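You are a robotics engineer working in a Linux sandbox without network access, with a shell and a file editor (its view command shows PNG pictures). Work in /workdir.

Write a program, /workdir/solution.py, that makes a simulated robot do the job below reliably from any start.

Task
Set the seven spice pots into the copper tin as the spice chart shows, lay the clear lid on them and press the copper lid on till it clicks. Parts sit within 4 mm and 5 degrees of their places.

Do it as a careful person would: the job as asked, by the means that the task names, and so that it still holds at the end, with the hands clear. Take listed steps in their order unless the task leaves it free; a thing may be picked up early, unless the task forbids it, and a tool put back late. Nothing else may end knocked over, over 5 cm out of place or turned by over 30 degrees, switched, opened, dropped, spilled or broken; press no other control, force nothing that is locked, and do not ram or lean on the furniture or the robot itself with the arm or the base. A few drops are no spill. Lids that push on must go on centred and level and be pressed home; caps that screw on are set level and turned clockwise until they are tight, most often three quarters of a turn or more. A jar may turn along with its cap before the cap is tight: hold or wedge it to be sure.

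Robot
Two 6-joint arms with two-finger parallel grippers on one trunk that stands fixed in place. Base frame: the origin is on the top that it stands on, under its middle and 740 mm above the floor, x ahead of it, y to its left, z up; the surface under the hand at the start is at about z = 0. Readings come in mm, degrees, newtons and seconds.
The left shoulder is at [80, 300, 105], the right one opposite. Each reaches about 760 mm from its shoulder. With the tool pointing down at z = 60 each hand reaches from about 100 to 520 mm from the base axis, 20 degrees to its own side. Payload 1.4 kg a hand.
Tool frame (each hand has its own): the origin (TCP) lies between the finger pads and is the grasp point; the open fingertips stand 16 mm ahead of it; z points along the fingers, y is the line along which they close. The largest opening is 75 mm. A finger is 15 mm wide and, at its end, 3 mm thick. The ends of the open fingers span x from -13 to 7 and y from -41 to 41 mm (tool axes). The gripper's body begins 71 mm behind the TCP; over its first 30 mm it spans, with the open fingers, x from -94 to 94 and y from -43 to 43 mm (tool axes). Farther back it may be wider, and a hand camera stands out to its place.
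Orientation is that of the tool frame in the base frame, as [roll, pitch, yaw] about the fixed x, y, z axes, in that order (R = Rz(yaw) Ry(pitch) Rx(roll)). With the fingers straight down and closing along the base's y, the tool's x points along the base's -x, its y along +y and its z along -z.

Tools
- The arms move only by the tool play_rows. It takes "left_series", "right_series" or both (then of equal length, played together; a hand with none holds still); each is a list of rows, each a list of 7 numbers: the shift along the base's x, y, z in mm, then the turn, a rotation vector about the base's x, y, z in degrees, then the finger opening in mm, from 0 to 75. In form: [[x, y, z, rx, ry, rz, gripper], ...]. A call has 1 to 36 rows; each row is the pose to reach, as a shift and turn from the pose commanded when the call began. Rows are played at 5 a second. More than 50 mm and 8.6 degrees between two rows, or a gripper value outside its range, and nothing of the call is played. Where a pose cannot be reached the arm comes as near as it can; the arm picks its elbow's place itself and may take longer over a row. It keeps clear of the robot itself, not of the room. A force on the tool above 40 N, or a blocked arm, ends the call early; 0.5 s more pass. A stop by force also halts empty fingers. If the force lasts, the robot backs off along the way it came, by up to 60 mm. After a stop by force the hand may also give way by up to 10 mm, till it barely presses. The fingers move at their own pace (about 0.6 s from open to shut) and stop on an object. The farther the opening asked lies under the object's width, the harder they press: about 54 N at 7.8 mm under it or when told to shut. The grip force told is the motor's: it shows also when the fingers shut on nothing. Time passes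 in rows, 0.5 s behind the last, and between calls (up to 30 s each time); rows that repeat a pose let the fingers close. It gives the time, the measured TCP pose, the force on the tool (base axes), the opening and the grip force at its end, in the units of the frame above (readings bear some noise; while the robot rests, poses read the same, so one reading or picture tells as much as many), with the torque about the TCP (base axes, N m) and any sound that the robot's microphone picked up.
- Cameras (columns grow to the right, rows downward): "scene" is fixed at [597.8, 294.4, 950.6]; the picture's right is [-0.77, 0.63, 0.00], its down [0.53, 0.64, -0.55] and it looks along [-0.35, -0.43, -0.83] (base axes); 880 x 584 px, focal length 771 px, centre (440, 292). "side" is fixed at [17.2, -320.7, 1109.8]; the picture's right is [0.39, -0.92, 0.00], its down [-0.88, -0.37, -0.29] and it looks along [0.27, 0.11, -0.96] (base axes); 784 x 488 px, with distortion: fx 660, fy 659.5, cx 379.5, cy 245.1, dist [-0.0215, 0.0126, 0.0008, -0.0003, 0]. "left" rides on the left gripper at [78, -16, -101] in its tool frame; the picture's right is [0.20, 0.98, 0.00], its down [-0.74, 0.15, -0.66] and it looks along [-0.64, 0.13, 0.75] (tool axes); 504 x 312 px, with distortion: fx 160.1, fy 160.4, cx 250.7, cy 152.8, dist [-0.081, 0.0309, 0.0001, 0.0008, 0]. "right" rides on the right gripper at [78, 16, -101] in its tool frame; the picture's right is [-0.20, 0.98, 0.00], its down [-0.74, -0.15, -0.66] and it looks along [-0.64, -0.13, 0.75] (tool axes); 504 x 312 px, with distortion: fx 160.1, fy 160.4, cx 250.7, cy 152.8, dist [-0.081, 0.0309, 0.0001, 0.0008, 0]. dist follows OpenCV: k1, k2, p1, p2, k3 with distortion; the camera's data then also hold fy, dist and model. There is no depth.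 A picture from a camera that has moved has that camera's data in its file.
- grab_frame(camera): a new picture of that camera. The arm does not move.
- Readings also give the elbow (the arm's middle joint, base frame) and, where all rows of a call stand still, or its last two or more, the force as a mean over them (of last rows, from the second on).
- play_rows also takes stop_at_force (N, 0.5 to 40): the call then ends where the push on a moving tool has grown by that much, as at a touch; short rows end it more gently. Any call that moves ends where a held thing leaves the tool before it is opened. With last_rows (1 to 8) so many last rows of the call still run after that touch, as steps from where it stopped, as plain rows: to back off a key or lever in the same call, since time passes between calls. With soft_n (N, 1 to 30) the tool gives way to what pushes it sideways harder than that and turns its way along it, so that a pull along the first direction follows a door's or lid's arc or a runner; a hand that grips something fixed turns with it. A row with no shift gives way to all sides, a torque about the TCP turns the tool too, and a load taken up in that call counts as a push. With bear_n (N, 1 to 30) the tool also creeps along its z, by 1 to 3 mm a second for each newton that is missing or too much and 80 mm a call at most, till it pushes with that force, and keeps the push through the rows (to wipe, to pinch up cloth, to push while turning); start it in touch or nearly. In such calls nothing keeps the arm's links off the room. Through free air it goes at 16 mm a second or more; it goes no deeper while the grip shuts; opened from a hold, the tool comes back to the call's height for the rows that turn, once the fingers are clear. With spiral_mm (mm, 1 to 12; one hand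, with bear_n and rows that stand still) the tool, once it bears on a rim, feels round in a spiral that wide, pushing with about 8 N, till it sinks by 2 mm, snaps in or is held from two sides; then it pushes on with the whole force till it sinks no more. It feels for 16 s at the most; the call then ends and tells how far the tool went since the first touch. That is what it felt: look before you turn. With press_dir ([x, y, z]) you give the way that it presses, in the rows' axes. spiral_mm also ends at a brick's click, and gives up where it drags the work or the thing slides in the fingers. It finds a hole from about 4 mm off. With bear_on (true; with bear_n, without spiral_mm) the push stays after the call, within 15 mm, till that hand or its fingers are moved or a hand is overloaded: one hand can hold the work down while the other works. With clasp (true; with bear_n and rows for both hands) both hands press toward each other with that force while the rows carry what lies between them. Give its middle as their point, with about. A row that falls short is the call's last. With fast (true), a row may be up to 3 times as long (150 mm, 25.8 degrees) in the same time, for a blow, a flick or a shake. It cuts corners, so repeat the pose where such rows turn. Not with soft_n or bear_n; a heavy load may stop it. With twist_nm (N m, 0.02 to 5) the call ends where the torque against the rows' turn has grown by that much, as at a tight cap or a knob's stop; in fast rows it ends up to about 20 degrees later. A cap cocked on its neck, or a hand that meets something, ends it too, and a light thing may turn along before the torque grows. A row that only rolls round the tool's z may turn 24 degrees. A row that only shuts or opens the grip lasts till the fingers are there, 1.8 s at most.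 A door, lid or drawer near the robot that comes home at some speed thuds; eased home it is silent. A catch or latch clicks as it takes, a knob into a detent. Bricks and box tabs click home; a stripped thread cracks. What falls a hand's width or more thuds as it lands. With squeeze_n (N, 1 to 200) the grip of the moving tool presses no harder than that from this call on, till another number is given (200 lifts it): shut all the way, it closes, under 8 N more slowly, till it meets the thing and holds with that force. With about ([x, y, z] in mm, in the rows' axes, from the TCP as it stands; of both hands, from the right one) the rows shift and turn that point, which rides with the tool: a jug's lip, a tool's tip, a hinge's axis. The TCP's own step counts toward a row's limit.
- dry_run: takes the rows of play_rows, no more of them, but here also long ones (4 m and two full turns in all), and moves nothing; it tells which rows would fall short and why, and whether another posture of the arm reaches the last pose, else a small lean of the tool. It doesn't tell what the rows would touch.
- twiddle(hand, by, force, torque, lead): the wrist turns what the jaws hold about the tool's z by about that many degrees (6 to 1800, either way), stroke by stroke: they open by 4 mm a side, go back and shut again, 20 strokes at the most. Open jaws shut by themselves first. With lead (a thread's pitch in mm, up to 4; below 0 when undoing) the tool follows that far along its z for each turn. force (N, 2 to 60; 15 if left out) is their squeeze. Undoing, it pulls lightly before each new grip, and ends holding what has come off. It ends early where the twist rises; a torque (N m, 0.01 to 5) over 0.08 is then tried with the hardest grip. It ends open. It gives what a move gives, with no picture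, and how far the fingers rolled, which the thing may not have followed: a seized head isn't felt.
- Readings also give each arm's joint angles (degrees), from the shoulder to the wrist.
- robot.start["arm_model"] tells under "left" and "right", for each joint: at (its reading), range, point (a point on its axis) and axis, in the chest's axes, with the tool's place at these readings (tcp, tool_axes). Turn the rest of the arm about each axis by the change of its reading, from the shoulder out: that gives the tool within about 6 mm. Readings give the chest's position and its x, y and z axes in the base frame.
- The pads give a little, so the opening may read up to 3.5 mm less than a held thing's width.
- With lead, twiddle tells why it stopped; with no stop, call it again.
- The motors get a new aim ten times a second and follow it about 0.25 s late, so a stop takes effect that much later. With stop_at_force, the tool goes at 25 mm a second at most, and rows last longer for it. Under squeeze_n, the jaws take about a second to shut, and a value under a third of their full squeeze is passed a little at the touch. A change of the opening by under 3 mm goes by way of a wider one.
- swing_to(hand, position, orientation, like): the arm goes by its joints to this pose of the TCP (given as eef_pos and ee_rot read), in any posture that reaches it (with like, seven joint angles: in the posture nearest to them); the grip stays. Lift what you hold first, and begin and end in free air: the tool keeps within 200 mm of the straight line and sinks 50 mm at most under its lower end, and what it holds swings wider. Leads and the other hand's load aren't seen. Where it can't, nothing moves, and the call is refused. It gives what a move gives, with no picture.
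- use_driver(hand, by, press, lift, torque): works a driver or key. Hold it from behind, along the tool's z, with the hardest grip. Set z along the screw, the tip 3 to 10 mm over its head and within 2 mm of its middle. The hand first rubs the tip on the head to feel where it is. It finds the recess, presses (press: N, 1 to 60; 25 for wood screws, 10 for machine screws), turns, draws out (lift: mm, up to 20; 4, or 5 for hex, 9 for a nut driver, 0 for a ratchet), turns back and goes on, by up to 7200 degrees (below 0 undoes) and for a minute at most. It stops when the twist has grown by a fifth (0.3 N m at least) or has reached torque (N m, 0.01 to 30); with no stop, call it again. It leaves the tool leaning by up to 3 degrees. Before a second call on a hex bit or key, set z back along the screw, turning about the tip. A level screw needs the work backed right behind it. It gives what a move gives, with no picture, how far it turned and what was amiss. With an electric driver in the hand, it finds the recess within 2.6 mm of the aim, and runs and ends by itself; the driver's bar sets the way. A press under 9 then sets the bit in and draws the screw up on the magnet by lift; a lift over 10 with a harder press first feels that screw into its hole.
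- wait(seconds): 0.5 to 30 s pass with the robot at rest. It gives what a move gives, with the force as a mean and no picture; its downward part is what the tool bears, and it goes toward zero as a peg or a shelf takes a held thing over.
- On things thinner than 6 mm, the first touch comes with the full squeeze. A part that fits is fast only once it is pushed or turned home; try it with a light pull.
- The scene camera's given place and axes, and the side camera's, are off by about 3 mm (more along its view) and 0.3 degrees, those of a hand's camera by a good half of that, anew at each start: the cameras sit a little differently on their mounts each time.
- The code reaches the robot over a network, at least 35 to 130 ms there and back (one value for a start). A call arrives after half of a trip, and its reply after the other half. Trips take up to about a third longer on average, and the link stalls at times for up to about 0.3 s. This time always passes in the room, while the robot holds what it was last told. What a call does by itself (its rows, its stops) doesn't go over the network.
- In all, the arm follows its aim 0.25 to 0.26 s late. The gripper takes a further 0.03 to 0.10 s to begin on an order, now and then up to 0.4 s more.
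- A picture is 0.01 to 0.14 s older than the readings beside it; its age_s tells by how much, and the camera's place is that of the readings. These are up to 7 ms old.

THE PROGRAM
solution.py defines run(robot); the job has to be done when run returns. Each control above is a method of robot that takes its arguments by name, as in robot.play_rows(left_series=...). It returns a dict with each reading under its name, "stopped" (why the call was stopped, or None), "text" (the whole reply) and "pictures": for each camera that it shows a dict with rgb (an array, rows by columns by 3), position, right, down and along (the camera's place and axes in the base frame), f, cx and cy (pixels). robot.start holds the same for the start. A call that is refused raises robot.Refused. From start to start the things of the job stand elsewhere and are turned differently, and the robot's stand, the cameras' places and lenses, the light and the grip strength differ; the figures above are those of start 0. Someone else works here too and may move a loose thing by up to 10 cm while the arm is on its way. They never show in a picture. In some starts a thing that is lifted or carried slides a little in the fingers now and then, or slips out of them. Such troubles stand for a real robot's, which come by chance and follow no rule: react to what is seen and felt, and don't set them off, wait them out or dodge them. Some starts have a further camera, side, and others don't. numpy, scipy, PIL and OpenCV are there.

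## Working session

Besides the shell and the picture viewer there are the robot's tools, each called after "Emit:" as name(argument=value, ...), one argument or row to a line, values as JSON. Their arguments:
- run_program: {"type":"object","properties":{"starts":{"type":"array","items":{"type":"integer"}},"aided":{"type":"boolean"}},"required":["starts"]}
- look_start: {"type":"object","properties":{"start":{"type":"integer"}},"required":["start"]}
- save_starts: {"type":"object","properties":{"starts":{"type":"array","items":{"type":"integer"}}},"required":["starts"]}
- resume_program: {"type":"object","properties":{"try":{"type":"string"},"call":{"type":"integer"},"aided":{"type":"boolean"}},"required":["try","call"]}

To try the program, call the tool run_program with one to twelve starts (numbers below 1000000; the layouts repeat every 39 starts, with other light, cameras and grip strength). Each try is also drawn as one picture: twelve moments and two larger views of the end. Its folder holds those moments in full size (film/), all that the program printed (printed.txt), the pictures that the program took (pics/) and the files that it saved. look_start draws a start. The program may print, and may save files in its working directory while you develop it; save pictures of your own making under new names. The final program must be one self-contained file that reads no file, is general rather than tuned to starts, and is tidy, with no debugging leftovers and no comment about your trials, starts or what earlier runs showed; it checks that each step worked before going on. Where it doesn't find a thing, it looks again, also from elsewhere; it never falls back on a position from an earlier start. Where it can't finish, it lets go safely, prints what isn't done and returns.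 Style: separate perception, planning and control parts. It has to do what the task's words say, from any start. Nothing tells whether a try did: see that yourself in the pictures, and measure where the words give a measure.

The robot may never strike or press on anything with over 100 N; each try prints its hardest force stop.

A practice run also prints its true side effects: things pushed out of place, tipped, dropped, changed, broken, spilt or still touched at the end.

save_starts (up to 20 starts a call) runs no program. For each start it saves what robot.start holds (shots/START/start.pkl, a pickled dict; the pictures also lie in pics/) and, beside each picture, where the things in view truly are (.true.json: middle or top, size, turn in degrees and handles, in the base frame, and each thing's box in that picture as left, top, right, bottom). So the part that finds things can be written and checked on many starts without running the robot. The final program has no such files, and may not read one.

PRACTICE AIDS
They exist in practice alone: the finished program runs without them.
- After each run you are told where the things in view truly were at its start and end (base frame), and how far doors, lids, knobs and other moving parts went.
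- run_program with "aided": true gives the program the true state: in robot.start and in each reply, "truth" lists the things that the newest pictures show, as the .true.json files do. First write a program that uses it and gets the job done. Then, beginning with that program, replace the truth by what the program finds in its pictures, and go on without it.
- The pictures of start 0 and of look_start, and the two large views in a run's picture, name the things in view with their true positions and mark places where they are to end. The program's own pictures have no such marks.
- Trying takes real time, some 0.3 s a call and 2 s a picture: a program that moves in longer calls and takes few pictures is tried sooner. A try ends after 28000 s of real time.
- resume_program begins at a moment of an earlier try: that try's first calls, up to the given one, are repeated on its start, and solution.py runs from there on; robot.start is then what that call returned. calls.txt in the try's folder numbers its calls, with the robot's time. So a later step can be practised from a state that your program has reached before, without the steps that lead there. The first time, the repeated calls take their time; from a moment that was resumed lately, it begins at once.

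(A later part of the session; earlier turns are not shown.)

Emit:
run_program(
  starts=[117,120,123,126,129,132,135,138,141,144,147,150],
)

```text
start 117: the program ran to its end; ended at 328 s after 290 calls; force stops 0; side effects: none; picture: runs/038_start117/film.png
truly, at the start (base frame, mm): copper spice tin middle [240.0, -192.0, 33.0], turned -172.0 degrees; salt pot middle [417.0, -271.0, 28.0], turned 27.0 degrees; turmeric pot middle [409.0, -30.0, 28.0], turned 39.0 degrees; chilli pot middle [477.0, -469.0, 28.0], turned 9.0 degrees; fennel pot middle [182.0, -31.0, 28.0], turned 112.0 degrees; mustard pot middle [144.0, -428.0, 24.0], turned 54.0 degrees; dry mango pot middle [288.0, -50.0, 28.0], turned -90.0 degrees; cumin pot middle [436.0, -147.0, 28.0], turned 69.0 degrees; clear inner lid middle [343.0, 129.0, 19.0], turned -91.0 degrees; copper window lid middle [310.0, -505.0, 32.0], turned -90.0 degrees; teak board middle [330.0, -200.0, 5.0], turned -90.0 degrees; spice chart middle [615.0, -211.0, 133.0], turned -91.0 degrees; saffron napkin middle [596.0, 191.0, 18.0], its own corners [[677.0, 276.0, 1.0], [582.0, 244.0, 1.0], [526.0, 193.0, 1.0], [648.0, 109.0, 2.0]], 30% lying open
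truly, at the end (base frame, mm): copper spice tin middle [240.0, -192.0, 33.0], turned -172.0 degrees; salt pot middle [241.0, -194.0, 32.0], turned 51.0 degrees; turmeric pot middle [291.0, -162.0, 32.0], turned 111.0 degrees; chilli pot middle [291.0, -221.0, 32.0], turned 15.0 degrees; fennel pot middle [240.0, -249.0, 32.0], turned 64.0 degrees; mustard pot middle [189.0, -222.0, 32.0], turned -157.0 degrees; dry mango pot middle [190.0, -163.0, 32.0], turned -48.0 degrees; cumin pot middle [239.0, -134.0, 32.0], turned -135.0 degrees; clear inner lid middle [240.0, -193.0, 59.0], turned -73.0 degrees; copper window lid middle [240.0, -192.0, 69.0], turned -23.0 degrees; teak board middle [330.0, -200.0, 5.0], turned -90.0 degrees; saffron napkin middle [596.0, 191.0, 18.0], its own corners [[677.0, 276.0, 1.0], [582.0, 244.0, 1.0], [526.0, 193.0, 1.0], [648.0, 109.0, 2.0]], 30% lying open; red checked tea towel middle [409.0, -745.0, 27.0], its own corners [[535.0, -781.0, 5.0], [433.0, -744.0, 1.0], [270.0, -705.0, 3.0], [407.0, -672.0, 1.0]], 18% lying open; spice chart middle [615.0, -211.0, 133.0], turned -91.0 degrees

start 120: the program ran to its end; ended at 375 s after 299 calls; force stops 0; side effects: none; picture: runs/038_start120/film.png
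truly, at the start (base frame, mm): copper spice tin middle [290.0, -100.0, 33.0], turned -90.0 degrees; salt pot middle [145.0, -243.0, 24.0], turned -75.0 degrees; turmeric pot middle [457.0, 44.0, 28.0], turned -125.0 degrees; chilli pot middle [457.0, -162.0, 28.0], turned 15.0 degrees; fennel pot middle [130.0, -122.0, 18.0], turned 166.0 degrees; mustard pot middle [142.0, -340.0, 24.0], turned -92.0 degrees; dry mango pot middle [146.0, 3.0, 25.0], turned 102.0 degrees; cumin pot middle [372.0, -250.0, 28.0], turned -90.0 degrees; clear inner lid middle [274.0, 212.0, 19.0], turned -7.0 degrees; copper window lid middle [310.0, -405.0, 32.0], turned -90.0 degrees; saffron napkin middle [596.0, 291.0, 18.0], its own corners [[677.0, 376.0, 1.0], [582.0, 344.0, 1.0], [526.0, 293.0, 1.0], [648.0, 209.0, 2.0]], 30% lying open; teak board middle [330.0, -100.0, 5.0], turned -90.0 degrees; spice chart middle [610.0, -100.0, 133.0], turned -90.0 degrees; red checked tea towel middle [409.0, -645.0, 27.0], its own corners [[535.0, -681.0, 5.0], [433.0, -644.0, 1.0], [270.0, -605.0, 3.0], [407.0, -572.0, 1.0]], 18% lying open
truly, at the end (base frame, mm): copper spice tin middle [290.0, -100.0, 33.0], turned -90.0 degrees; salt pot middle [289.0, -99.0, 32.0], turned -135.0 degrees; turmeric pot middle [341.0, -70.0, 32.0], turned -101.0 degrees; chilli pot middle [340.0, -129.0, 32.0], turned 57.0 degrees; fennel pot middle [290.0, -159.0, 32.0], turned -104.0 degrees; mustard pot middle [239.0, -129.0, 32.0], turned -48.0 degrees; dry mango pot middle [240.0, -70.0, 32.0], turned -180.0 degrees; cumin pot middle [290.0, -42.0, 32.0], turned 102.0 degrees; clear inner lid middle [289.0, -101.0, 59.0], turned -7.0 degrees; copper window lid middle [290.0, -100.0, 69.0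], turned -30.0 degrees; red checked tea towel middle [409.0, -645.0, 27.0], its own corners [[535.0, -681.0, 5.0], [433.0, -644.0, 1.0], [270.0, -605.0, 3.0], [407.0, -572.0, 1.0]], 18% lying open; saffron napkin middle [596.0, 291.0, 18.0], its own corners [[677.0, 376.0, 1.0], [582.0, 344.0, 1.0], [526.0, 293.0, 1.0], [648.0, 209.0, 2.0]], 30% lying open; teak board middle [330.0, -100.0, 5.0], turned -90.0 degrees

start 123: the program ran to its end; ended at 387 s after 333 calls; force stops 0; side effects: none; picture: runs/038_start123/film.png
truly, at the start (base frame, mm): copper spice tin middle [290.0, -200.0, 33.0], turned -90.0 degrees; salt pot middle [428.0, -184.0, 28.0], turned -178.0 degrees; turmeric pot middle [164.0, 0.0, 28.0], turned 67.0 degrees; chilli pot middle [474.0, -353.0, 28.0], turned -90.0 degrees; fennel pot middle [116.0, -157.0, 18.0], turned 7.0 degrees; mustard pot middle [150.0, -391.0, 25.0], turned 122.0 degrees; dry mango pot middle [275.0, -40.0, 28.0], turned 2.0 degrees; cumin pot middle [372.0, -350.0, 28.0], turned -90.0 degrees; clear inner lid middle [310.0, 100.0, 19.0], turned -90.0 degrees; copper window lid middle [382.0, -511.0, 32.0], turned 78.0 degrees; teak board middle [330.0, -200.0, 5.0], turned -90.0 degrees; spice chart middle [610.0, -200.0, 133.0], turned -90.0 degrees; saffron napkin middle [596.0, 191.0, 18.0], its own corners [[677.0, 276.0, 1.0], [582.0, 244.0, 1.0], [526.0, 193.0, 1.0], [648.0, 109.0, 2.0]], 30% lying open
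truly, at the end (base frame, mm): copper spice tin middle [290.0, -200.0, 33.0], turned -90.0 degrees; salt pot middle [291.0, -201.0, 32.0], turned -178.0 degrees; turmeric pot middle [341.0, -171.0, 32.0], turned 127.0 degrees; chilli pot middle [341.0, -229.0, 32.0], turned -96.0 degrees; fennel pot middle [290.0, -257.0, 32.0], turned -95.0 degrees; mustard pot middle [239.0, -229.0, 32.0], turned -147.0 degrees; dry mango pot middle [239.0, -171.0, 32.0], turned 38.0 degrees; cumin pot middle [289.0, -143.0, 32.0], turned 108.0 degrees; clear inner lid middle [291.0, -199.0, 59.0], turned -132.0 degrees; copper window lid middle [290.0, -200.0, 69.0], turned 126.0 degrees; teak board middle [330.0, -200.0, 5.0], turned -90.0 degrees; saffron napkin middle [596.0, 191.0, 18.0], its own corners [[677.0, 276.0, 1.0], [582.0, 244.0, 1.0], [526.0, 193.0, 1.0], [648.0, 109.0, 2.0]], 30% lying open; red checked tea towel middle [409.0, -745.0, 27.0], its own corners [[535.0, -781.0, 5.0], [433.0, -744.0, 1.0], [270.0, -705.0, 3.0], [407.0, -672.0, 1.0]], 18% lying open; spice chart middle [610.0, -200.0, 133.0], turned -90.0 degrees

start 126: the program ran to its end; ended at 332 s after 281 calls; force stops 0; side effects: none; picture: runs/038_start126/film.png
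truly, at the start (base frame, mm): copper spice tin middle [290.0, -100.0, 33.0], turned -90.0 degrees; salt pot middle [457.0, -378.0, 28.0], turned 66.0 degrees; turmeric pot middle [372.0, 50.0, 28.0], turned -90.0 degrees; chilli pot middle [308.0, -234.0, 28.0], turned 3.0 degrees; fennel pot middle [291.0, 55.0, 28.0], turned 108.0 degrees; mustard pot middle [104.0, -77.0, 18.0], turned -87.0 degrees; dry mango pot middle [460.0, -78.0, 28.0], turned -68.0 degrees; cumin pot middle [433.0, -174.0, 28.0], turned 79.0 degrees; clear inner lid middle [268.0, 247.0, 19.0], turned 123.0 degrees; copper window lid middle [310.0, -405.0, 32.0], turned -90.0 degrees; saffron napkin middle [596.0, 291.0, 18.0], its own corners [[677.0, 376.0, 1.0], [582.0, 344.0, 1.0], [526.0, 293.0, 1.0], [648.0, 209.0, 2.0]], 30% lying open; teak board middle [330.0, -100.0, 5.0], turned -90.0 degrees; spice chart middle [619.0, -140.0, 133.0], turned -90.0 degrees; red checked tea towel middle [409.0, -645.0, 27.0], its own corners [[535.0, -681.0, 5.0], [433.0, -644.0, 1.0], [270.0, -605.0, 3.0], [407.0, -572.0, 1.0]], 18% lying open
truly, at the end (base frame, mm): copper spice tin middle [291.0, -100.0, 33.0], turned -91.0 degrees; salt pot middle [291.0, -101.0, 32.0], turned 114.0 degrees; turmeric pot middle [342.0, -72.0, 32.0], turned -36.0 degrees; chilli pot middle [340.0, -131.0, 32.0], turned 68.0 degrees; fennel pot middle [291.0, -160.0, 32.0], turned -168.0 degrees; mustard pot middle [240.0, -130.0, 32.0], turned -177.0 degrees; dry mango pot middle [241.0, -71.0, 32.0], turned -117.0 degrees; cumin pot middle [292.0, -44.0, 32.0], turned -113.0 degrees; clear inner lid middle [292.0, -101.0, 59.0], turned 44.0 degrees; copper window lid middle [291.0, -100.0, 69.0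], turned -24.0 degrees; red checked tea towel middle [409.0, -645.0, 27.0], its own corners [[535.0, -681.0, 5.0], [433.0, -644.0, 1.0], [270.0, -605.0, 3.0], [407.0, -572.0, 1.0]], 18% lying open; saffron napkin middle [596.0, 291.0, 18.0], its own corners [[677.0, 376.0, 1.0], [582.0, 344.0, 1.0], [526.0, 293.0, 1.0], [648.0, 209.0, 2.0]], 30% lying open; teak board middle [330.0, -100.0, 5.0], turned -90.0 degrees

start 129: the program ran to its end; ended at 442 s after 366 calls; force stops 0; side effects: none; picture: runs/038_start129/film.png
truly, at the start (base frame, mm): copper spice tin middle [290.0, 0.0, 33.0], turned -90.0 degrees; salt pot middle [433.0, 25.0, 28.0], turned 6.0 degrees; turmeric pot middle [341.0, 148.0, 28.0], turned 88.0 degrees; chilli pot middle [452.0, -239.0, 28.0], turned -3.0 degrees; fennel pot middle [445.0, 161.0, 28.0], turned 92.0 degrees; mustard pot middle [116.0, -78.0, 18.0], turned -64.0 degrees; dry mango pot middle [211.0, 146.0, 28.0], turned 162.0 degrees; cumin pot middle [372.0, -150.0, 28.0], turned -90.0 degrees; clear inner lid middle [319.0, 374.0, 19.0], turned 149.0 degrees; copper window lid middle [233.0, -315.0, 32.0], turned 180.0 degrees; saffron napkin middle [596.0, 391.0, 18.0], its own corners [[677.0, 476.0, 1.0], [582.0, 444.0, 1.0], [526.0, 393.0, 1.0], [648.0, 309.0, 2.0]], 30% lying open; red checked tea towel middle [409.0, -545.0, 27.0], its own corners [[535.0, -581.0, 5.0], [433.0, -544.0, 1.0], [270.0, -505.0, 3.0], [407.0, -472.0, 1.0]], 18% lying open; teak board middle [330.0, 0.0, 5.0], turned -90.0 degrees; spice chart middle [610.0, 0.0, 133.0], turned -90.0 degrees
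truly, at the end (base frame, mm): copper spice tin middle [290.0, 0.0, 33.0], turned -90.0 degrees; salt pot middle [290.0, 0.0, 32.0], turned 25.0 degrees; turmeric pot middle [341.0, 29.0, 32.0], turned 83.0 degrees; chilli pot middle [341.0, -30.0, 32.0], turned 56.0 degrees; fennel pot middle [290.0, -57.0, 32.0], turned 92.0 degrees; mustard pot middle [238.0, -28.0, 32.0], turned -154.0 degrees; dry mango pot middle [239.0, 30.0, 32.0], turned -65.0 degrees; cumin pot middle [290.0, 58.0, 32.0], turned 90.0 degrees; clear inner lid middle [290.0, -1.0, 59.0], turned 77.0 degrees; copper window lid middle [290.0, 0.0, 69.0], turned -127.0 degrees; red checked tea towel middle [409.0, -545.0, 27.0], its own corners [[535.0, -581.0, 5.0], [433.0, -544.0, 1.0], [270.0, -505.0, 3.0], [407.0, -472.0, 1.0]], 18% lying open; teak board middle [330.0, 0.0, 5.0], turned -90.0 degrees; saffron napkin middle [596.0, 391.0, 18.0], its own corners [[677.0, 476.0, 1.0], [582.0, 444.0, 1.0], [526.0, 393.0, 1.0], [648.0, 309.0, 2.0]], 30% lying open
salt: it slipped out of the fingers
chilli: it slipped out of the fingers
copper lid: it slipped out of the fingers

start 132: the program ran to its end; ended at 367 s after 298 calls; force stops 0; side effects: none; picture: runs/038_start132/film.png
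truly, at the start (base frame, mm): copper spice tin middle [290.0, 0.0, 33.0], turned -90.0 degrees; salt pot middle [288.0, -150.0, 28.0], turned -90.0 degrees; turmeric pot middle [444.0, 92.0, 28.0], turned -150.0 degrees; chilli pot middle [431.0, -5.0, 28.0], turned 21.0 degrees; fennel pot middle [137.0, 217.0, 23.0], turned 125.0 degrees; mustard pot middle [147.0, -141.0, 25.0], turned 117.0 degrees; dry mango pot middle [288.0, 150.0, 28.0], turned -90.0 degrees; cumin pot middle [449.0, -254.0, 28.0], turned 85.0 degrees; clear inner lid middle [342.0, 368.0, 19.0], turned -3.0 degrees; copper window lid middle [310.0, -305.0, 32.0], turned -90.0 degrees; saffron napkin middle [596.0, 391.0, 18.0], its own corners [[677.0, 476.0, 1.0], [582.0, 444.0, 1.0], [526.0, 393.0, 1.0], [648.0, 309.0, 2.0]], 30% lying open; red checked tea towel middle [409.0, -545.0, 27.0], its own corners [[535.0, -581.0, 5.0], [433.0, -544.0, 1.0], [270.0, -505.0, 3.0], [407.0, -472.0, 1.0]], 18% lying open; teak board middle [330.0, 0.0, 5.0], turned -90.0 degrees; spice chart middle [625.0, 1.0, 133.0], turned -90.0 degrees
truly, at the end (base frame, mm): copper spice tin middle [290.0, 0.0, 33.0], turned -90.0 degrees; salt pot middle [291.0, 1.0, 32.0], turned -42.0 degrees; turmeric pot middle [341.0, 29.0, 32.0], turned 138.0 degrees; chilli pot middle [340.0, -29.0, 32.0], turned 3.0 degrees; fennel pot middle [292.0, -58.0, 32.0], turned -144.0 degrees; mustard pot middle [238.0, -29.0, 32.0], turned 148.0 degrees; dry mango pot middle [240.0, 30.0, 32.0], turned 31.0 degrees; cumin pot middle [291.0, 57.0, 32.0], turned -95.0 degrees; clear inner lid middle [289.0, -1.0, 59.0], turned -68.0 degrees; copper window lid middle [290.0, 0.0, 69.0], turned -12.0 degrees; red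 checked tea towel middle [409.0, -545.0, 27.0], its own corners [[535.0, -581.0, 5.0], [433.0, -544.0, 1.0], [270.0, -505.0, 3.0], [407.0, -472.0, 1.0]], 18% lying open; teak board middle [330.0, 0.0, 5.0], turned -90.0 degrees; saffron napkin middle [596.0, 391.0, 18.0], its own corners [[677.0, 476.0, 1.0], [582.0, 444.0, 1.0], [526.0, 393.0, 1.0], [648.0, 309.0, 2.0]], 30% lying open

start 135: the program ran to its end; ended at 367 s after 295 calls; force stops 0; side effects: none; picture: runs/038_start135/film.png
truly, at the start (base frame, mm): copper spice tin middle [290.0, 0.0, 33.0], turned -90.0 degrees; salt pot middle [133.0, -136.0, 18.0], turned 90.0 degrees; turmeric pot middle [121.0, 48.0, 18.0], turned -6.0 degrees; chilli pot middle [395.0, -148.0, 28.0], turned -84.0 degrees; fennel pot middle [152.0, 152.0, 26.0], turned -135.0 degrees; mustard pot middle [254.0, 136.0, 28.0], turned 92.0 degrees; dry mango pot middle [440.0, 141.0, 28.0], turned 27.0 degrees; cumin pot middle [459.0, 52.0, 28.0], turned 100.0 degrees; clear inner lid middle [250.0, 337.0, 19.0], turned -67.0 degrees; copper window lid middle [234.0, -322.0, 32.0], turned 97.0 degrees; saffron napkin middle [596.0, 391.0, 18.0], its own corners [[677.0, 476.0, 1.0], [582.0, 444.0, 1.0], [526.0, 393.0, 1.0], [648.0, 309.0, 2.0]], 30% lying open; red checked tea towel middle [409.0, -545.0, 27.0], its own corners [[535.0, -581.0, 5.0], [433.0, -544.0, 1.0], [270.0, -505.0, 3.0], [407.0, -472.0, 1.0]], 18% lying open; teak board middle [330.0, 0.0, 5.0], turned -90.0 degrees; spice chart middle [622.0, -3.0, 133.0], turned -90.0 degrees
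truly, at the end (base frame, mm): copper spice tin middle [290.0, 0.0, 33.0], turned -90.0 degrees; salt pot middle [290.0, 1.0, 32.0], turned 84.0 degrees; turmeric pot middle [341.0, 28.0, 32.0], turned -65.0 degrees; chilli pot middle [340.0, -30.0, 32.0], turned -36.0 degrees; fennel pot middle [290.0, -59.0, 32.0], turned -162.0 degrees; mustard pot middle [239.0, -29.0, 32.0], turned 61.0 degrees; dry mango pot middle [239.0, 29.0, 32.0], turned 105.0 degrees; cumin pot middle [289.0, 58.0, 32.0], turned 159.0 degrees; clear inner lid middle [289.0, -1.0, 59.0], turned -132.0 degrees; copper window lid middle [290.0, 0.0, 69.0], turned 164.0 degrees; red checked tea towel middle [409.0, -545.0, 27.0], its own corners [[535.0, -581.0, 5.0], [433.0, -544.0, 1.0], [270.0, -505.0, 3.0], [407.0, -472.0, 1.0]], 18% lying open; teak board middle [330.0, 0.0, 5.0], turned -90.0 degrees; saffron napkin middle [596.0, 391.0, 18.0], its own corners [[677.0, 476.0, 1.0], [582.0, 444.0, 1.0], [526.0, 393.0, 1.0], [648.0, 309.0, 2.0]], 30% lying open

start 138: the program ran to its end; ended at 352 s after 311 calls; force stops 0; side effects: none; picture: runs/038_start138/film.png
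truly, at the start (base frame, mm): copper spice tin middle [290.0, -200.0, 33.0], turned -90.0 degrees; salt pot middle [443.0, -209.0, 28.0], turned -91.0 degrees; turmeric pot middle [459.0, -56.0, 28.0], turned -16.0 degrees; chilli pot middle [456.0, -350.0, 28.0], turned -90.0 degrees; fennel pot middle [152.0, -34.0, 26.0], turned -32.0 degrees; mustard pot middle [136.0, -168.0, 23.0], turned -107.0 degrees; dry mango pot middle [329.0, -45.0, 28.0], turned -69.0 degrees; cumin pot middle [197.0, -349.0, 28.0], turned -46.0 degrees; clear inner lid middle [315.0, 181.0, 19.0], turned 124.0 degrees; copper window lid middle [348.0, -531.0, 32.0], turned 91.0 degrees; teak board middle [330.0, -200.0, 5.0], turned -90.0 degrees; spice chart middle [627.0, -193.0, 133.0], turned -90.0 degrees; saffron napkin middle [596.0, 191.0, 18.0], its own corners [[677.0, 276.0, 1.0], [582.0, 244.0, 1.0], [526.0, 193.0, 1.0], [648.0, 109.0, 2.0]], 30% lying open
truly, at the end (base frame, mm): copper spice tin middle [290.0, -200.0, 33.0], turned -90.0 degrees; salt pot middle [291.0, -201.0, 32.0], turned -79.0 degrees; turmeric pot middle [340.0, -171.0, 32.0], turned 44.0 degrees; chilli pot middle [340.0, -230.0, 32.0], turned -20.0 degrees; fennel pot middle [291.0, -257.0, 32.0], turned -162.0 degrees; mustard pot middle [239.0, -229.0, 32.0], turned -96.0 degrees; dry mango pot middle [239.0, -170.0, 32.0], turned -41.0 degrees; cumin pot middle [290.0, -141.0, 32.0], turned -58.0 degrees; clear inner lid middle [290.0, -200.0, 59.0], turned 172.0 degrees; copper window lid middle [290.0, -200.0, 69.0], turned 157.0 degrees; teak board middle [330.0, -200.0, 5.0], turned -90.0 degrees; saffron napkin middle [596.0, 191.0, 18.0], its own corners [[677.0, 276.0, 1.0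], [582.0, 244.0, 1.0], [526.0, 193.0, 1.0], [648.0, 109.0, 2.0]], 30% lying open; red checked tea towel middle [409.0, -745.0, 27.0], its own corners [[535.0, -781.0, 5.0], [433.0, -744.0, 1.0], [270.0, -705.0, 3.0], [407.0, -672.0, 1.0]], 18% lying open; spice chart middle [627.0, -193.0, 133.0], turned -90.0 degrees
chilli: it slipped out of the fingers

start 141: the program ran to its end; ended at 448 s after 377 calls; force stops 0; side effects: none; picture: runs/038_start141/film.png
truly, at the start (base frame, mm): copper spice tin middle [290.0, 50.0, 33.0], turned -90.0 degrees; salt pot middle [288.0, -100.0, 28.0], turned -90.0 degrees; turmeric pot middle [459.0, 178.0, 28.0], turned 164.0 degrees; chilli pot middle [463.0, -154.0, 28.0], turned 67.0 degrees; fennel pot middle [190.0, 192.0, 28.0], turned -162.0 degrees; mustard pot middle [118.0, 29.0, 18.0], turned -155.0 degrees; dry mango pot middle [453.0, 58.0, 28.0], turned 171.0 degrees; cumin pot middle [468.0, -29.0, 28.0], turned -95.0 degrees; clear inner lid middle [329.0, 406.0, 19.0], turned 63.0 degrees; copper window lid middle [236.0, -260.0, 32.0], turned -9.0 degrees; red checked tea towel middle [409.0, -495.0, 27.0], its own corners [[535.0, -531.0, 5.0], [433.0, -494.0, 1.0], [270.0, -455.0, 3.0], [407.0, -422.0, 1.0]], 18% lying open; saffron napkin middle [596.0, 441.0, 18.0], its own corners [[677.0, 526.0, 1.0], [582.0, 494.0, 1.0], [526.0, 443.0, 1.0], [648.0, 359.0, 2.0]], 30% lying open; teak board middle [330.0, 50.0, 5.0], turned -90.0 degrees; spice chart middle [610.0, 50.0, 133.0], turned -90.0 degrees
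truly, at the end (base frame, mm): copper spice tin middle [290.0, 50.0, 33.0], turned -90.0 degrees; salt pot middle [292.0, 50.0, 32.0], turned -14.0 degrees; turmeric pot middle [342.0, 78.0, 32.0], turned 116.0 degrees; chilli pot middle [341.0, 21.0, 32.0], turned 92.0 degrees; fennel pot middle [292.0, -8.0, 32.0], turned -114.0 degrees; mustard pot middle [240.0, 22.0, 32.0], turned 137.0 degrees; dry mango pot middle [241.0, 80.0, 32.0], turned -180.0 degrees; cumin pot middle [291.0, 107.0, 32.0], turned -11.0 degrees; clear inner lid middle [290.0, 49.0, 59.0], turned -6.0 degrees; copper window lid middle [290.0, 50.0, 69.0], turned 87.0 degrees; red checked tea towel middle [409.0, -495.0, 27.0], its own corners [[535.0, -531.0, 5.0], [433.0, -494.0, 1.0], [270.0, -455.0, 3.0], [407.0, -422.0, 1.0]], 18% lying open; teak board middle [330.0, 50.0, 5.0], turned -90.0 degrees; saffron napkin middle [596.0, 441.0, 18.0], its own corners [[677.0, 526.0, 1.0], [582.0, 494.0, 1.0], [526.0, 443.0, 1.0], [648.0, 359.0, 2.0]], 30% lying open
clear lid: it slipped out of the fingers

start 144: the program ran to its end; ended at 432 s after 359 calls; force stops 0; side effects: none; picture: runs/038_start144/film.png
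truly, at the start (base frame, mm): copper spice tin middle [406.0, -65.0, 33.0], turned -177.0 degrees; salt pot middle [253.0, 13.0, 28.0], turned 39.0 degrees; turmeric pot middle [461.0, 111.0, 28.0], turned -135.0 degrees; chilli pot middle [354.0, -242.0, 28.0], turned 52.0 degrees; fennel pot middle [146.0, 162.0, 25.0], turned 96.0 degrees; mustard pot middle [263.0, -130.0, 28.0], turned -93.0 degrees; dry mango pot middle [134.0, -48.0, 18.0], turned -171.0 degrees; cumin pot middle [207.0, -263.0, 28.0], turned -156.0 degrees; clear inner lid middle [361.0, 309.0, 19.0], turned 95.0 degrees; copper window lid middle [382.0, -416.0, 32.0], turned 90.0 degrees; saffron napkin middle [596.0, 341.0, 18.0], its own corners [[677.0, 426.0, 1.0], [582.0, 394.0, 1.0], [526.0, 343.0, 1.0], [648.0, 259.0, 2.0]], 30% lying open; teak board middle [330.0, -50.0, 5.0], turned -90.0 degrees; red checked tea towel middle [409.0, -595.0, 27.0], its own corners [[535.0, -631.0, 5.0], [433.0, -594.0, 1.0], [270.0, -555.0, 3.0], [407.0, -522.0, 1.0]], 18% lying open; spice chart middle [618.0, -33.0, 133.0], turned -90.0 degrees
truly, at the end (base frame, mm): copper spice tin middle [406.0, -65.0, 33.0], turned -177.0 degrees; salt pot middle [407.0, -67.0, 32.0], turned 40.0 degrees; turmeric pot middle [457.0, -35.0, 32.0], turned -134.0 degrees; chilli pot middle [457.0, -94.0, 32.0], turned 117.0 degrees; fennel pot middle [407.0, -124.0, 32.0], turned 97.0 degrees; mustard pot middle [356.0, -94.0, 32.0], turned -15.0 degrees; dry mango pot middle [358.0, -36.0, 32.0], turned 137.0 degrees; cumin pot middle [407.0, -7.0, 32.0], turned 10.0 degrees; clear inner lid middle [406.0, -65.0, 59.0], turned 75.0 degrees; copper window lid middle [406.0, -65.0, 69.0], turned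 -168.0 degrees; red checked tea towel middle [409.0, -595.0, 27.0], its own corners [[535.0, -631.0, 5.0], [433.0, -594.0, 1.0], [270.0, -555.0, 3.0], [407.0, -522.0, 1.0]], 18% lying open; teak board middle [330.0, -50.0, 5.0], turned -90.0 degrees; saffron napkin middle [596.0, 341.0, 18.0], its own corners [[677.0, 426.0, 1.0], [582.0, 394.0, 1.0], [526.0, 343.0, 1.0], [648.0, 259.0, 2.0]], 30% lying open
cumin: it slipped out of the fingers
clear lid: it slipped out of the fingers

start 147: the program ran to its end; ended at 347 s after 294 calls; force stops 0; side effects: none; picture: runs/038_start147/film.png
truly, at the start (base frame, mm): copper spice tin middle [290.0, 0.0, 33.0], turned -90.0 degrees; salt pot middle [340.0, -152.0, 28.0], turned 145.0 degrees; turmeric pot middle [369.0, 173.0, 28.0], turned -168.0 degrees; chilli pot middle [427.0, -31.0, 28.0], turned -179.0 degrees; fennel pot middle [131.0, 12.0, 18.0], turned 125.0 degrees; mustard pot middle [120.0, -116.0, 18.0], turned -150.0 degrees; dry mango pot middle [446.0, 57.0, 28.0], turned -141.0 degrees; cumin pot middle [164.0, -225.0, 28.0], turned -166.0 degrees; clear inner lid middle [286.0, 346.0, 19.0], turned 101.0 degrees; copper window lid middle [352.0, -316.0, 32.0], turned -92.0 degrees; saffron napkin middle [596.0, 391.0, 18.0], its own corners [[677.0, 476.0, 1.0], [582.0, 444.0, 1.0], [526.0, 393.0, 1.0], [648.0, 309.0, 2.0]], 30% lying open; red checked tea towel middle [409.0, -545.0, 27.0], its own corners [[535.0, -581.0, 5.0], [433.0, -544.0, 1.0], [270.0, -505.0, 3.0], [407.0, -472.0, 1.0]], 18% lying open; spice chart middle [616.0, -83.0, 133.0], turned -89.0 degrees; teak board middle [330.0, 0.0, 5.0], turned -90.0 degrees
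truly, at the end (base frame, mm): copper spice tin middle [290.0, 0.0, 33.0], turned -90.0 degrees; salt pot middle [291.0, 0.0, 32.0], turned -167.0 degrees; turmeric pot middle [341.0, 29.0, 32.0], turned -18.0 degrees; chilli pot middle [340.0, -29.0, 32.0], turned -178.0 degrees; fennel pot middle [290.0, -59.0, 32.0], turned 47.0 degrees; mustard pot middle [238.0, -28.0, 32.0], turned -114.0 degrees; dry mango pot middle [240.0, 31.0, 32.0], turned -75.0 degrees; cumin pot middle [291.0, 59.0, 32.0], turned -64.0 degrees; clear inner lid middle [290.0, -1.0, 59.0], turned 41.0 degrees; copper window lid middle [290.0, 0.0, 69.0], turned -13.0 degrees; red checked tea towel middle [409.0, -545.0, 27.0], its own corners [[535.0, -581.0, 5.0], [433.0, -544.0, 1.0], [270.0, -505.0, 3.0], [407.0, -472.0, 1.0]], 18% lying open; teak board middle [330.0, 0.0, 5.0], turned -90.0 degrees; saffron napkin middle [596.0, 391.0, 18.0], its own corners [[677.0, 476.0, 1.0], [582.0, 444.0, 1.0], [526.0, 393.0, 1.0], [648.0, 309.0, 2.0]], 30% lying open

start 150: the program ran to its end; ended at 414 s after 323 calls; force stops 0; side effects: none; picture: runs/038_start150/film.png
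truly, at the start (base frame, mm): copper spice tin middle [282.0, -1.0, 33.0], turned -90.0 degrees; salt pot middle [120.0, -65.0, 18.0], turned -36.0 degrees; turmeric pot middle [416.0, 147.0, 28.0], turned 93.0 degrees; chilli pot middle [448.0, -36.0, 28.0], turned -14.0 degrees; fennel pot middle [126.0, 60.0, 18.0], turned -147.0 degrees; mustard pot middle [134.0, -214.0, 24.0], turned 69.0 degrees; dry mango pot middle [136.0, 170.0, 24.0], turned 60.0 degrees; cumin pot middle [452.0, -233.0, 28.0], turned 48.0 degrees; clear inner lid middle [268.0, 343.0, 19.0], turned 124.0 degrees; copper window lid middle [300.0, -307.0, 32.0], turned -90.0 degrees; saffron napkin middle [595.0, 391.0, 18.0], its own corners [[681.0, 476.0, 1.0], [582.0, 444.0, 1.0], [525.0, 391.0, 1.0], [648.0, 310.0, 3.0]], 29% lying open; red checked tea towel middle [409.0, -545.0, 27.0], its own corners [[535.0, -581.0, 5.0], [433.0, -544.0, 1.0], [270.0, -505.0, 3.0], [407.0, -472.0, 1.0]], 18% lying open; teak board middle [322.0, -2.0, 5.0], turned -90.0 degrees; spice chart middle [619.0, 0.0, 133.0], turned -88.0 degrees
truly, at the end (base frame, mm): copper spice tin middle [310.0, -84.0, 33.0], turned -91.0 degrees; salt pot middle [310.0, -85.0, 32.0], turned -78.0 degrees; turmeric pot middle [361.0, -56.0, 32.0], turned 69.0 degrees; chilli pot middle [361.0, -113.0, 32.0], turned -14.0 degrees; fennel pot middle [311.0, -143.0, 32.0], turned -54.0 degrees; mustard pot middle [258.0, -113.0, 32.0], turned 91.0 degrees; dry mango pot middle [260.0, -54.0, 32.0], turned -68.0 degrees; cumin pot middle [310.0, -26.0, 32.0], turned -138.0 degrees; clear inner lid middle [311.0, -83.0, 59.0], turned 58.0 degrees; copper window lid middle [310.0, -84.0, 69.0], turned -48.0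 degrees; red checked tea towel middle [409.0, -545.0, 27.0], its own corners [[535.0, -581.0, 5.0], [433.0, -544.0, 1.0], [270.0, -505.0, 3.0], [407.0, -472.0, 1.0]], 18% lying open; teak board middle [322.0, -2.0, 5.0], turned -90.0 degrees; saffron napkin middle [595.0, 391.0, 18.0], its own corners [[681.0, 476.0, 1.0], [582.0, 444.0, 1.0], [525.0, 391.0, 1.0], [648.0, 310.0, 3.0]], 29% lying open; spice chart middle [619.0, 0.0, 133.0], turned -88.0 degrees
```

```bash
cd /workdir/dev && mkdir -p bak38 && cp p?.py ../solution.py bak38/ && cat > chk38.py <<'E'
import numpy as np
S={'salt':(0,0),'turmeric':(50.4,29.1),'chilli':(50.4,-29.1),'fennel':(0,-58.2),'mustard':(-50.4,-29.1),'mango':(-50.4,29.1),'cumin':(0,58.2),'clear':(0,0),'copper':(0,0)}
D={117:[(240,-192),(241,-194),(291,-162),(291,-221),(240,-249),(189,-222),(190,-163),(239,-134),(240,-193),(240,-192)],
120:[(290,-100),(289,-99),(341,-70),(340,-129),(290,-159),(239,-129),(240,-70),(290,-42),(289,-101),(290,-100)],
123:[(290,-200),(291,-201),(341,-171),(341,-229),(290,-257),(239,-229),(239,-171),(289,-143),(291,-199),(290,-200)],
126:[(291,-100),(291,-101),(342,-72),(340,-131),(291,-160),(240,-130),(241,-71),(292,-44),(292,-101),(291,-100)],
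129:[(290,0),(290,0),(341,29),(341,-30),(290,-57),(238,-28),(239,30),(290,58),(290,-1),(290,0)],
132:[(290,0),(291,1),(341,29),(340,-29),(292,-58),(238,-29),(240,30),(291,57),(289,-1),(290,0)],
135:[(290,0),(290,1),(341,28),(340,-30),(290,-59),(239,-29),(239,29),(289,58),(289,-1),(290,0)],
138:[(290,-200),(291,-201),(340,-171),(340,-230),(291,-257),(239,-229),(239,-170),(290,-141),(290,-200),(290,-200)],
141:[(290,50),(292,50),(342,78),(341,21),(292,-8),(240,22),(241,80),(291,107),(290,49),(290,50)],
144:[(406,-65),(407,-67),(457,-35),(457,-94),(407,-124),(356,-94),(358,-36),(407,-7),(406,-65),(406,-65)],
147:[(290,0),(291,0),(341,29),(340,-29),(290,-59),(238,-28),(240,31),(291,59),(290,-1),(290,0)],
150:[(310,-84),(310,-85),(361,-56),(361,-113),(311,-143),(258,-113),(260,-54),(310,-26),(311,-83),(310,-84)]}
for s,v in D.items():
    t=np.array(v[0]);e=[np.hypot(*(np.array(p)-t-o)) for p,o in zip(v[1:],S.values())]
    print(s,np.round(e,1),round(max(e),1))
E
python3 chk38.py; tail -60 ../runs/037_start38/log.txt | cut -c1-220; grep -n -i "chart" ../solution.py | head -20; grep -il click ../runs/038_start*/calls.txt | wc -l
```

```text
117 [2.2 1.1 0.6 1.2 1.1 0.4 1.  1.  0. ] 2.2
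120 [1.4 1.1 0.4 0.8 0.6 1.  0.2 1.4 0. ] 1.4
123 [1.4 0.6 0.6 1.2 0.6 0.6 1.6 1.4 0. ] 1.6
126 [1.  1.3 2.4 1.8 1.1 0.4 2.4 1.4 0. ] 2.4
129 [0.  0.6 1.1 1.2 1.9 1.1 0.2 1.  0. ] 1.9
132 [1.4 0.6 0.4 2.  1.6 1.  1.6 1.4 0. ] 2.0
135 [1.  1.3 1.  0.8 0.6 0.6 1.  1.4 0. ] 1.4
138 [1.4 0.4 1.  1.6 0.6 1.1 0.8 0.  0. ] 1.6
141 [2.  1.9 0.6 2.  1.2 1.7 1.6 1.  0. ] 2.0
144 [2.2 1.1 0.6 1.3 0.4 2.4 1.  0.  0. ] 2.4
147 [1.  0.6 0.4 0.8 1.9 1.9 1.3 1.  0. ] 1.9
150 [1.  1.3 0.6 1.3 1.6 1.  0.2 1.4 0. ] 1.6
  302 look right cum,dry,fen,mus,tin  held [ 6.3  0.1 -8.3 27.7  0.1] off [-0.9  0.7 43.2] tilt 0.3 ERR [ 1.6 -0.4  0.2] ttilt 1
  303 t448.4 r n2 [ 0.8 -0.5 -1.5  0.  -0.3 -0.1  0. ] [244.9, 52.0, 90.3] F [0.2, 0.6, -0.4] w 53.6 
  304 t450.0 r n5 [  0.4  -0.  -18.3  -0.2   0.1  -0.1   0. ] stop16.0 [245.3, 51.6, 74.0] F [0.6, 2.2, 0.3] w 53.6 
  305 look right dry,mus,tin  held [ 6.2  0.1 -8.4 27.8  0.1] off [-0.1 -0.1 24.4] tilt 0.1 ERR [ 1.5 -0.2  0.4] ttilt 0
  306 t451.9 r n5 [ -0.    0.3 -17.9   0.   -0.1  -0.1   0. ] stop16.0 [245.9, 51.7, 55.9] F [-1.4, -1.7, 0.3] w 53.6 
  307 look right mus  held [ 6.2  0.1 -8.5 27.8  0. ] off [ 0.6 -0.2  6.3] tilt 0.1 ERR [ 2.2 -0.3  0.3] ttilt 0
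  308 t453.3 r n3 [-0.6  0.2 -3.8  0.  -0.1  0.   0. ] stop16.0 [244.6, 52.2, 51.4] F [0.6, 0.7, 0.1] w 53.6 
  309 t454.4 r n2 [ 0.   0.   0.   0.   0.   0.  63.6] [244.6, 52.4, 50.6] F [0.7, 1.4, 0.4] w 63.5 
  310 t456.3 r n6 [ 0.1 -0.2 22.   0.  -0.   0.  63.6] [245.9, 53.9, 71.9] F [0.0, 0.2, -1.3] w 63.5 
  311 t457.8 r n4 [ 0.1 -0.2 25.   0.   0.  -0.  75. ] [246.5, 52.9, 96.6] F [-0.3, 0.2, -0.6] w 74.7 
  312 look right chi,cum,dry,fen,mus,sal,tin,tur 
LETGO mustard sal[ 3.9 -1.2  0.5] fen[ 1.7 -1.1 -0.1] chi[ 1.6 -0.1 -0. ] tur[ 2.3 -0.8  0. ] cum[ 1.  1. -0.] dry[0.4 1.6 0. ] mus[ 0.1  0.4 -0. ] tin [291.2 102.7  56. ]
  313 t461.9 r n15 [  21.5 -464.3   82.1    1.2   17.1  -62.4   75. ] [266.9, -412.1, 181.2] F [0.1, 0.6, 0.9] w 74.7 
  314 t465.1 l n12 [  33.9 -340.4  -77.8    0.2   15.1  -73.5   75. ] [305.0, 76.7, 110.7] F [-2.3, 1.9, -1.0] w 75.0 
  315 look left chi,cop,cum,dry,fen,mus,sal,tin,tur 
PLAN none salt
  316 t469.7 l n8 [11.8 18.  24.   0.5  1.2 41.7 75. ] [317.7, 94.4, 132.5] F [0.2, -0.1, -1.4] w 75.0 
  317 look left chi,cle,cum,dry,fen,mus,sal,tin,tur 
PLAN none salt
  318 t472.8 l n2 [-0.5  1.   2.   0.2 -0.5  1.  75. ] [316.5, 95.5, 135.3] F [2.1, -1.3, 1.5] w 75.0 
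  319 look left chi,cle,cum,dry,fen,mus,sal,tin,tur 
PLAN none salt
  320 t475.9 l n2 [ 0.8 -0.4 -0.7  0.2  0.  -0.2 75. ] [317.2, 95.6, 135.1] F [-2.3, 0.5, -0.8] w 75.0 
  321 look left chi,cle,cum,dry,fen,mus,sal,tin,tur 
PLAN none salt
  322 t478.8 l n2 [ 0.3 -0.3 -0.8  0.2  0.  -0.2 75. ] [317.2, 94.9, 133.8] F [0.9, -0.9, 1.0] w 75.0 
  323 look left chi,cle,cum,dry,fen,mus,sal,tin,tur 
PLAN none salt
  324 t481.7 l n2 [-0.2 -0.3  0.5 -0.2 -0.1 -0.2 75. ] [317.1, 94.9, 133.7] F [-0.7, 0.7, 0.6] w 75.0 
  325 look left chi,cle,cum,dry,fen,mus,sal,tin,tur 
PLAN none salt
  326 t484.6 l n2 [-0.2 -0.3  0.5 -0.3 -0.1 -0.2 75. ] [317.1, 95.0, 134.2] F [2.3, -0.6, -0.1] w 75.0 
  327 look left chi,cle,cum,dry,fen,mus,sal,tin,tur 
PLAN none salt
  328 t487.8 l n2 [-0.  -0.5  0.  -0.1  0.2  0.1 75. ] [317.7, 94.1, 135.4] F [-2.1, 0.7, -1.6] w 75.0 
  329 look left chi,cle,cum,dry,fen,mus,sal,tin,tur 
PLAN none salt
  330 t490.8 l n2 [-0.7  0.6 -1.3  0.2  0.2  0.  75. ] [317.5, 94.3, 134.0] F [0.7, 0.6, -0.2] w 75.0 
  331 look left chi,cle,cum,dry,fen,mus,sal,tin,tur 
PLAN none salt
  332 t494.1 l n2 [-0.4  0.4  0.   0.1 -0.1  0.  75. ] [317.5, 94.5, 134.1] F [0.7, 0.2, -0.2] w 75.0 
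  333 look left chi,cle,cum,dry,fen,mus,sal,tin,tur 
PLAN none salt
  334 t497.5 l n2 [-0.3  0.3 -0.1  0.1 -0.1  0.  75. ] [315.8, 94.8, 133.3] F [1.6, -0.9, 1.6] w 75.0 
  335 look left chi,cle,cum,dry,fen,mus,sal,tin,tur 
PLAN none salt
  336 t500.8 l n2 [ 1.1 -0.3  0.9 -0.3 -0.1  0.2 75. ] [317.0, 94.4, 134.0] F [-1.6, 0.2, -0.3] w 75.0 
  337 look left chi,cle,cum,dry,fen,mus,sal,tin,tur 
PLAN none salt
  338 t504.0 l n2 [ 0.2 -0.   0.  -0.1  0.   0.1 75. ] [316.9, 94.5, 134.0] F [-0.4, -0.1, 0.7] w 75.0 
  339 look left chi,cle,cum,dry,fen,mus,sal,tin,tur 
PLAN none salt
  340 t506.9 l n2 [ 0.2  0.1 -0.1 -0.1  0.   0.1 75. ] [317.4, 95.8, 134.1] F [0.1, -0.8, -0.3] w 75.0 
  341 look left chi,cle,cum,dry,fen,mus,sal,tin,tur 
PLAN none salt
  342 t510.3 l n2 [ 0.1 -0.6 -0.2  0.2 -0.2 -0.2 75. ] [316.8, 95.5, 133.6] F [-0.2, -0.2, -0.8] w 75.0 
  343 look left chi,cle,cum,dry,fen,mus,sal,tin,tur 
  344 t513.3 l n10 [-45.5 321.4  51.3   5.4 -14.2  31.8  75. ] [270.9, 416.3, 184.4] F [-1.6, -0.5, -0.4] w 75.0 
END sal[ 3.6 -1.5 -0.1] fen[ 0.7 -1.7 -0.7] chi[ 1.7 -0.7 -0.6] tur[ 2.1 -0.8 -0.6] cum[ 0.5  1.3 -0.7] dry[-1.4  1.3 -0.5] mus[-1.7 -0.2 -0.4]
mount [-0.4 -0.4 -0. ] [1.  0.9 0.7]
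1:"""Fill the masala dabba: seven pots as on the chart, the clear lid, the copper lid.
48:# The spice chart: the pots in the order of its steps, each with its bearing from the middle
50:CHART = {"salt": None, "fennel": -90, "chilli": -30, "turmeric": 30,
55:          **{name: POT_SHAPE for name in CHART}}
78:WORK_AREA = ((60.0, 525.0), (-700.0, 640.0))  # ends before the chart and its drawn pots
80:CHART_FOOT_X, CHART_LEAN = 510.0, 0.5  # the chart leans back from this line, mm per mm
967:        if name in CHART:
1001:        for name in CHART:
1059:                in_doubt |= inside and name in CHART and finder.has_colour(guess, shaded=True)
1089:                usual_height = shape.height + BOARD_TOP - 3 * (name in CHART)
1120:        # A drawing on the leaning chart could pass for the pale pot standing askew.
1125:        if name not in CHART:
1186:    offset = np.zeros(3) if CHART.get(name) is None else facing(CHART[name])[:, 0] * RING_RADIUS
1264:    return RIM_HOLD if name in CHART else KNOB_HOLD
1356:        chart = (CHART_FOOT_X + CHART_LEAN * balls[..., 2] - balls[..., 0] - radii).min(-1)
1359:                + 2 * shortfall(wall, 30, 5) + 3 * np.minimum(shortfall(chart, 12, -10), 2))
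1556:        if name not in CHART:
1592:        risk = self.drop_risk(load, tracks[..., :2]) if load in CHART else 0 * lengths
1748:        self.to_do = [*CHART, CLEAR_LID, COPPER_LID]
1752:        for name in CHART:
0
```

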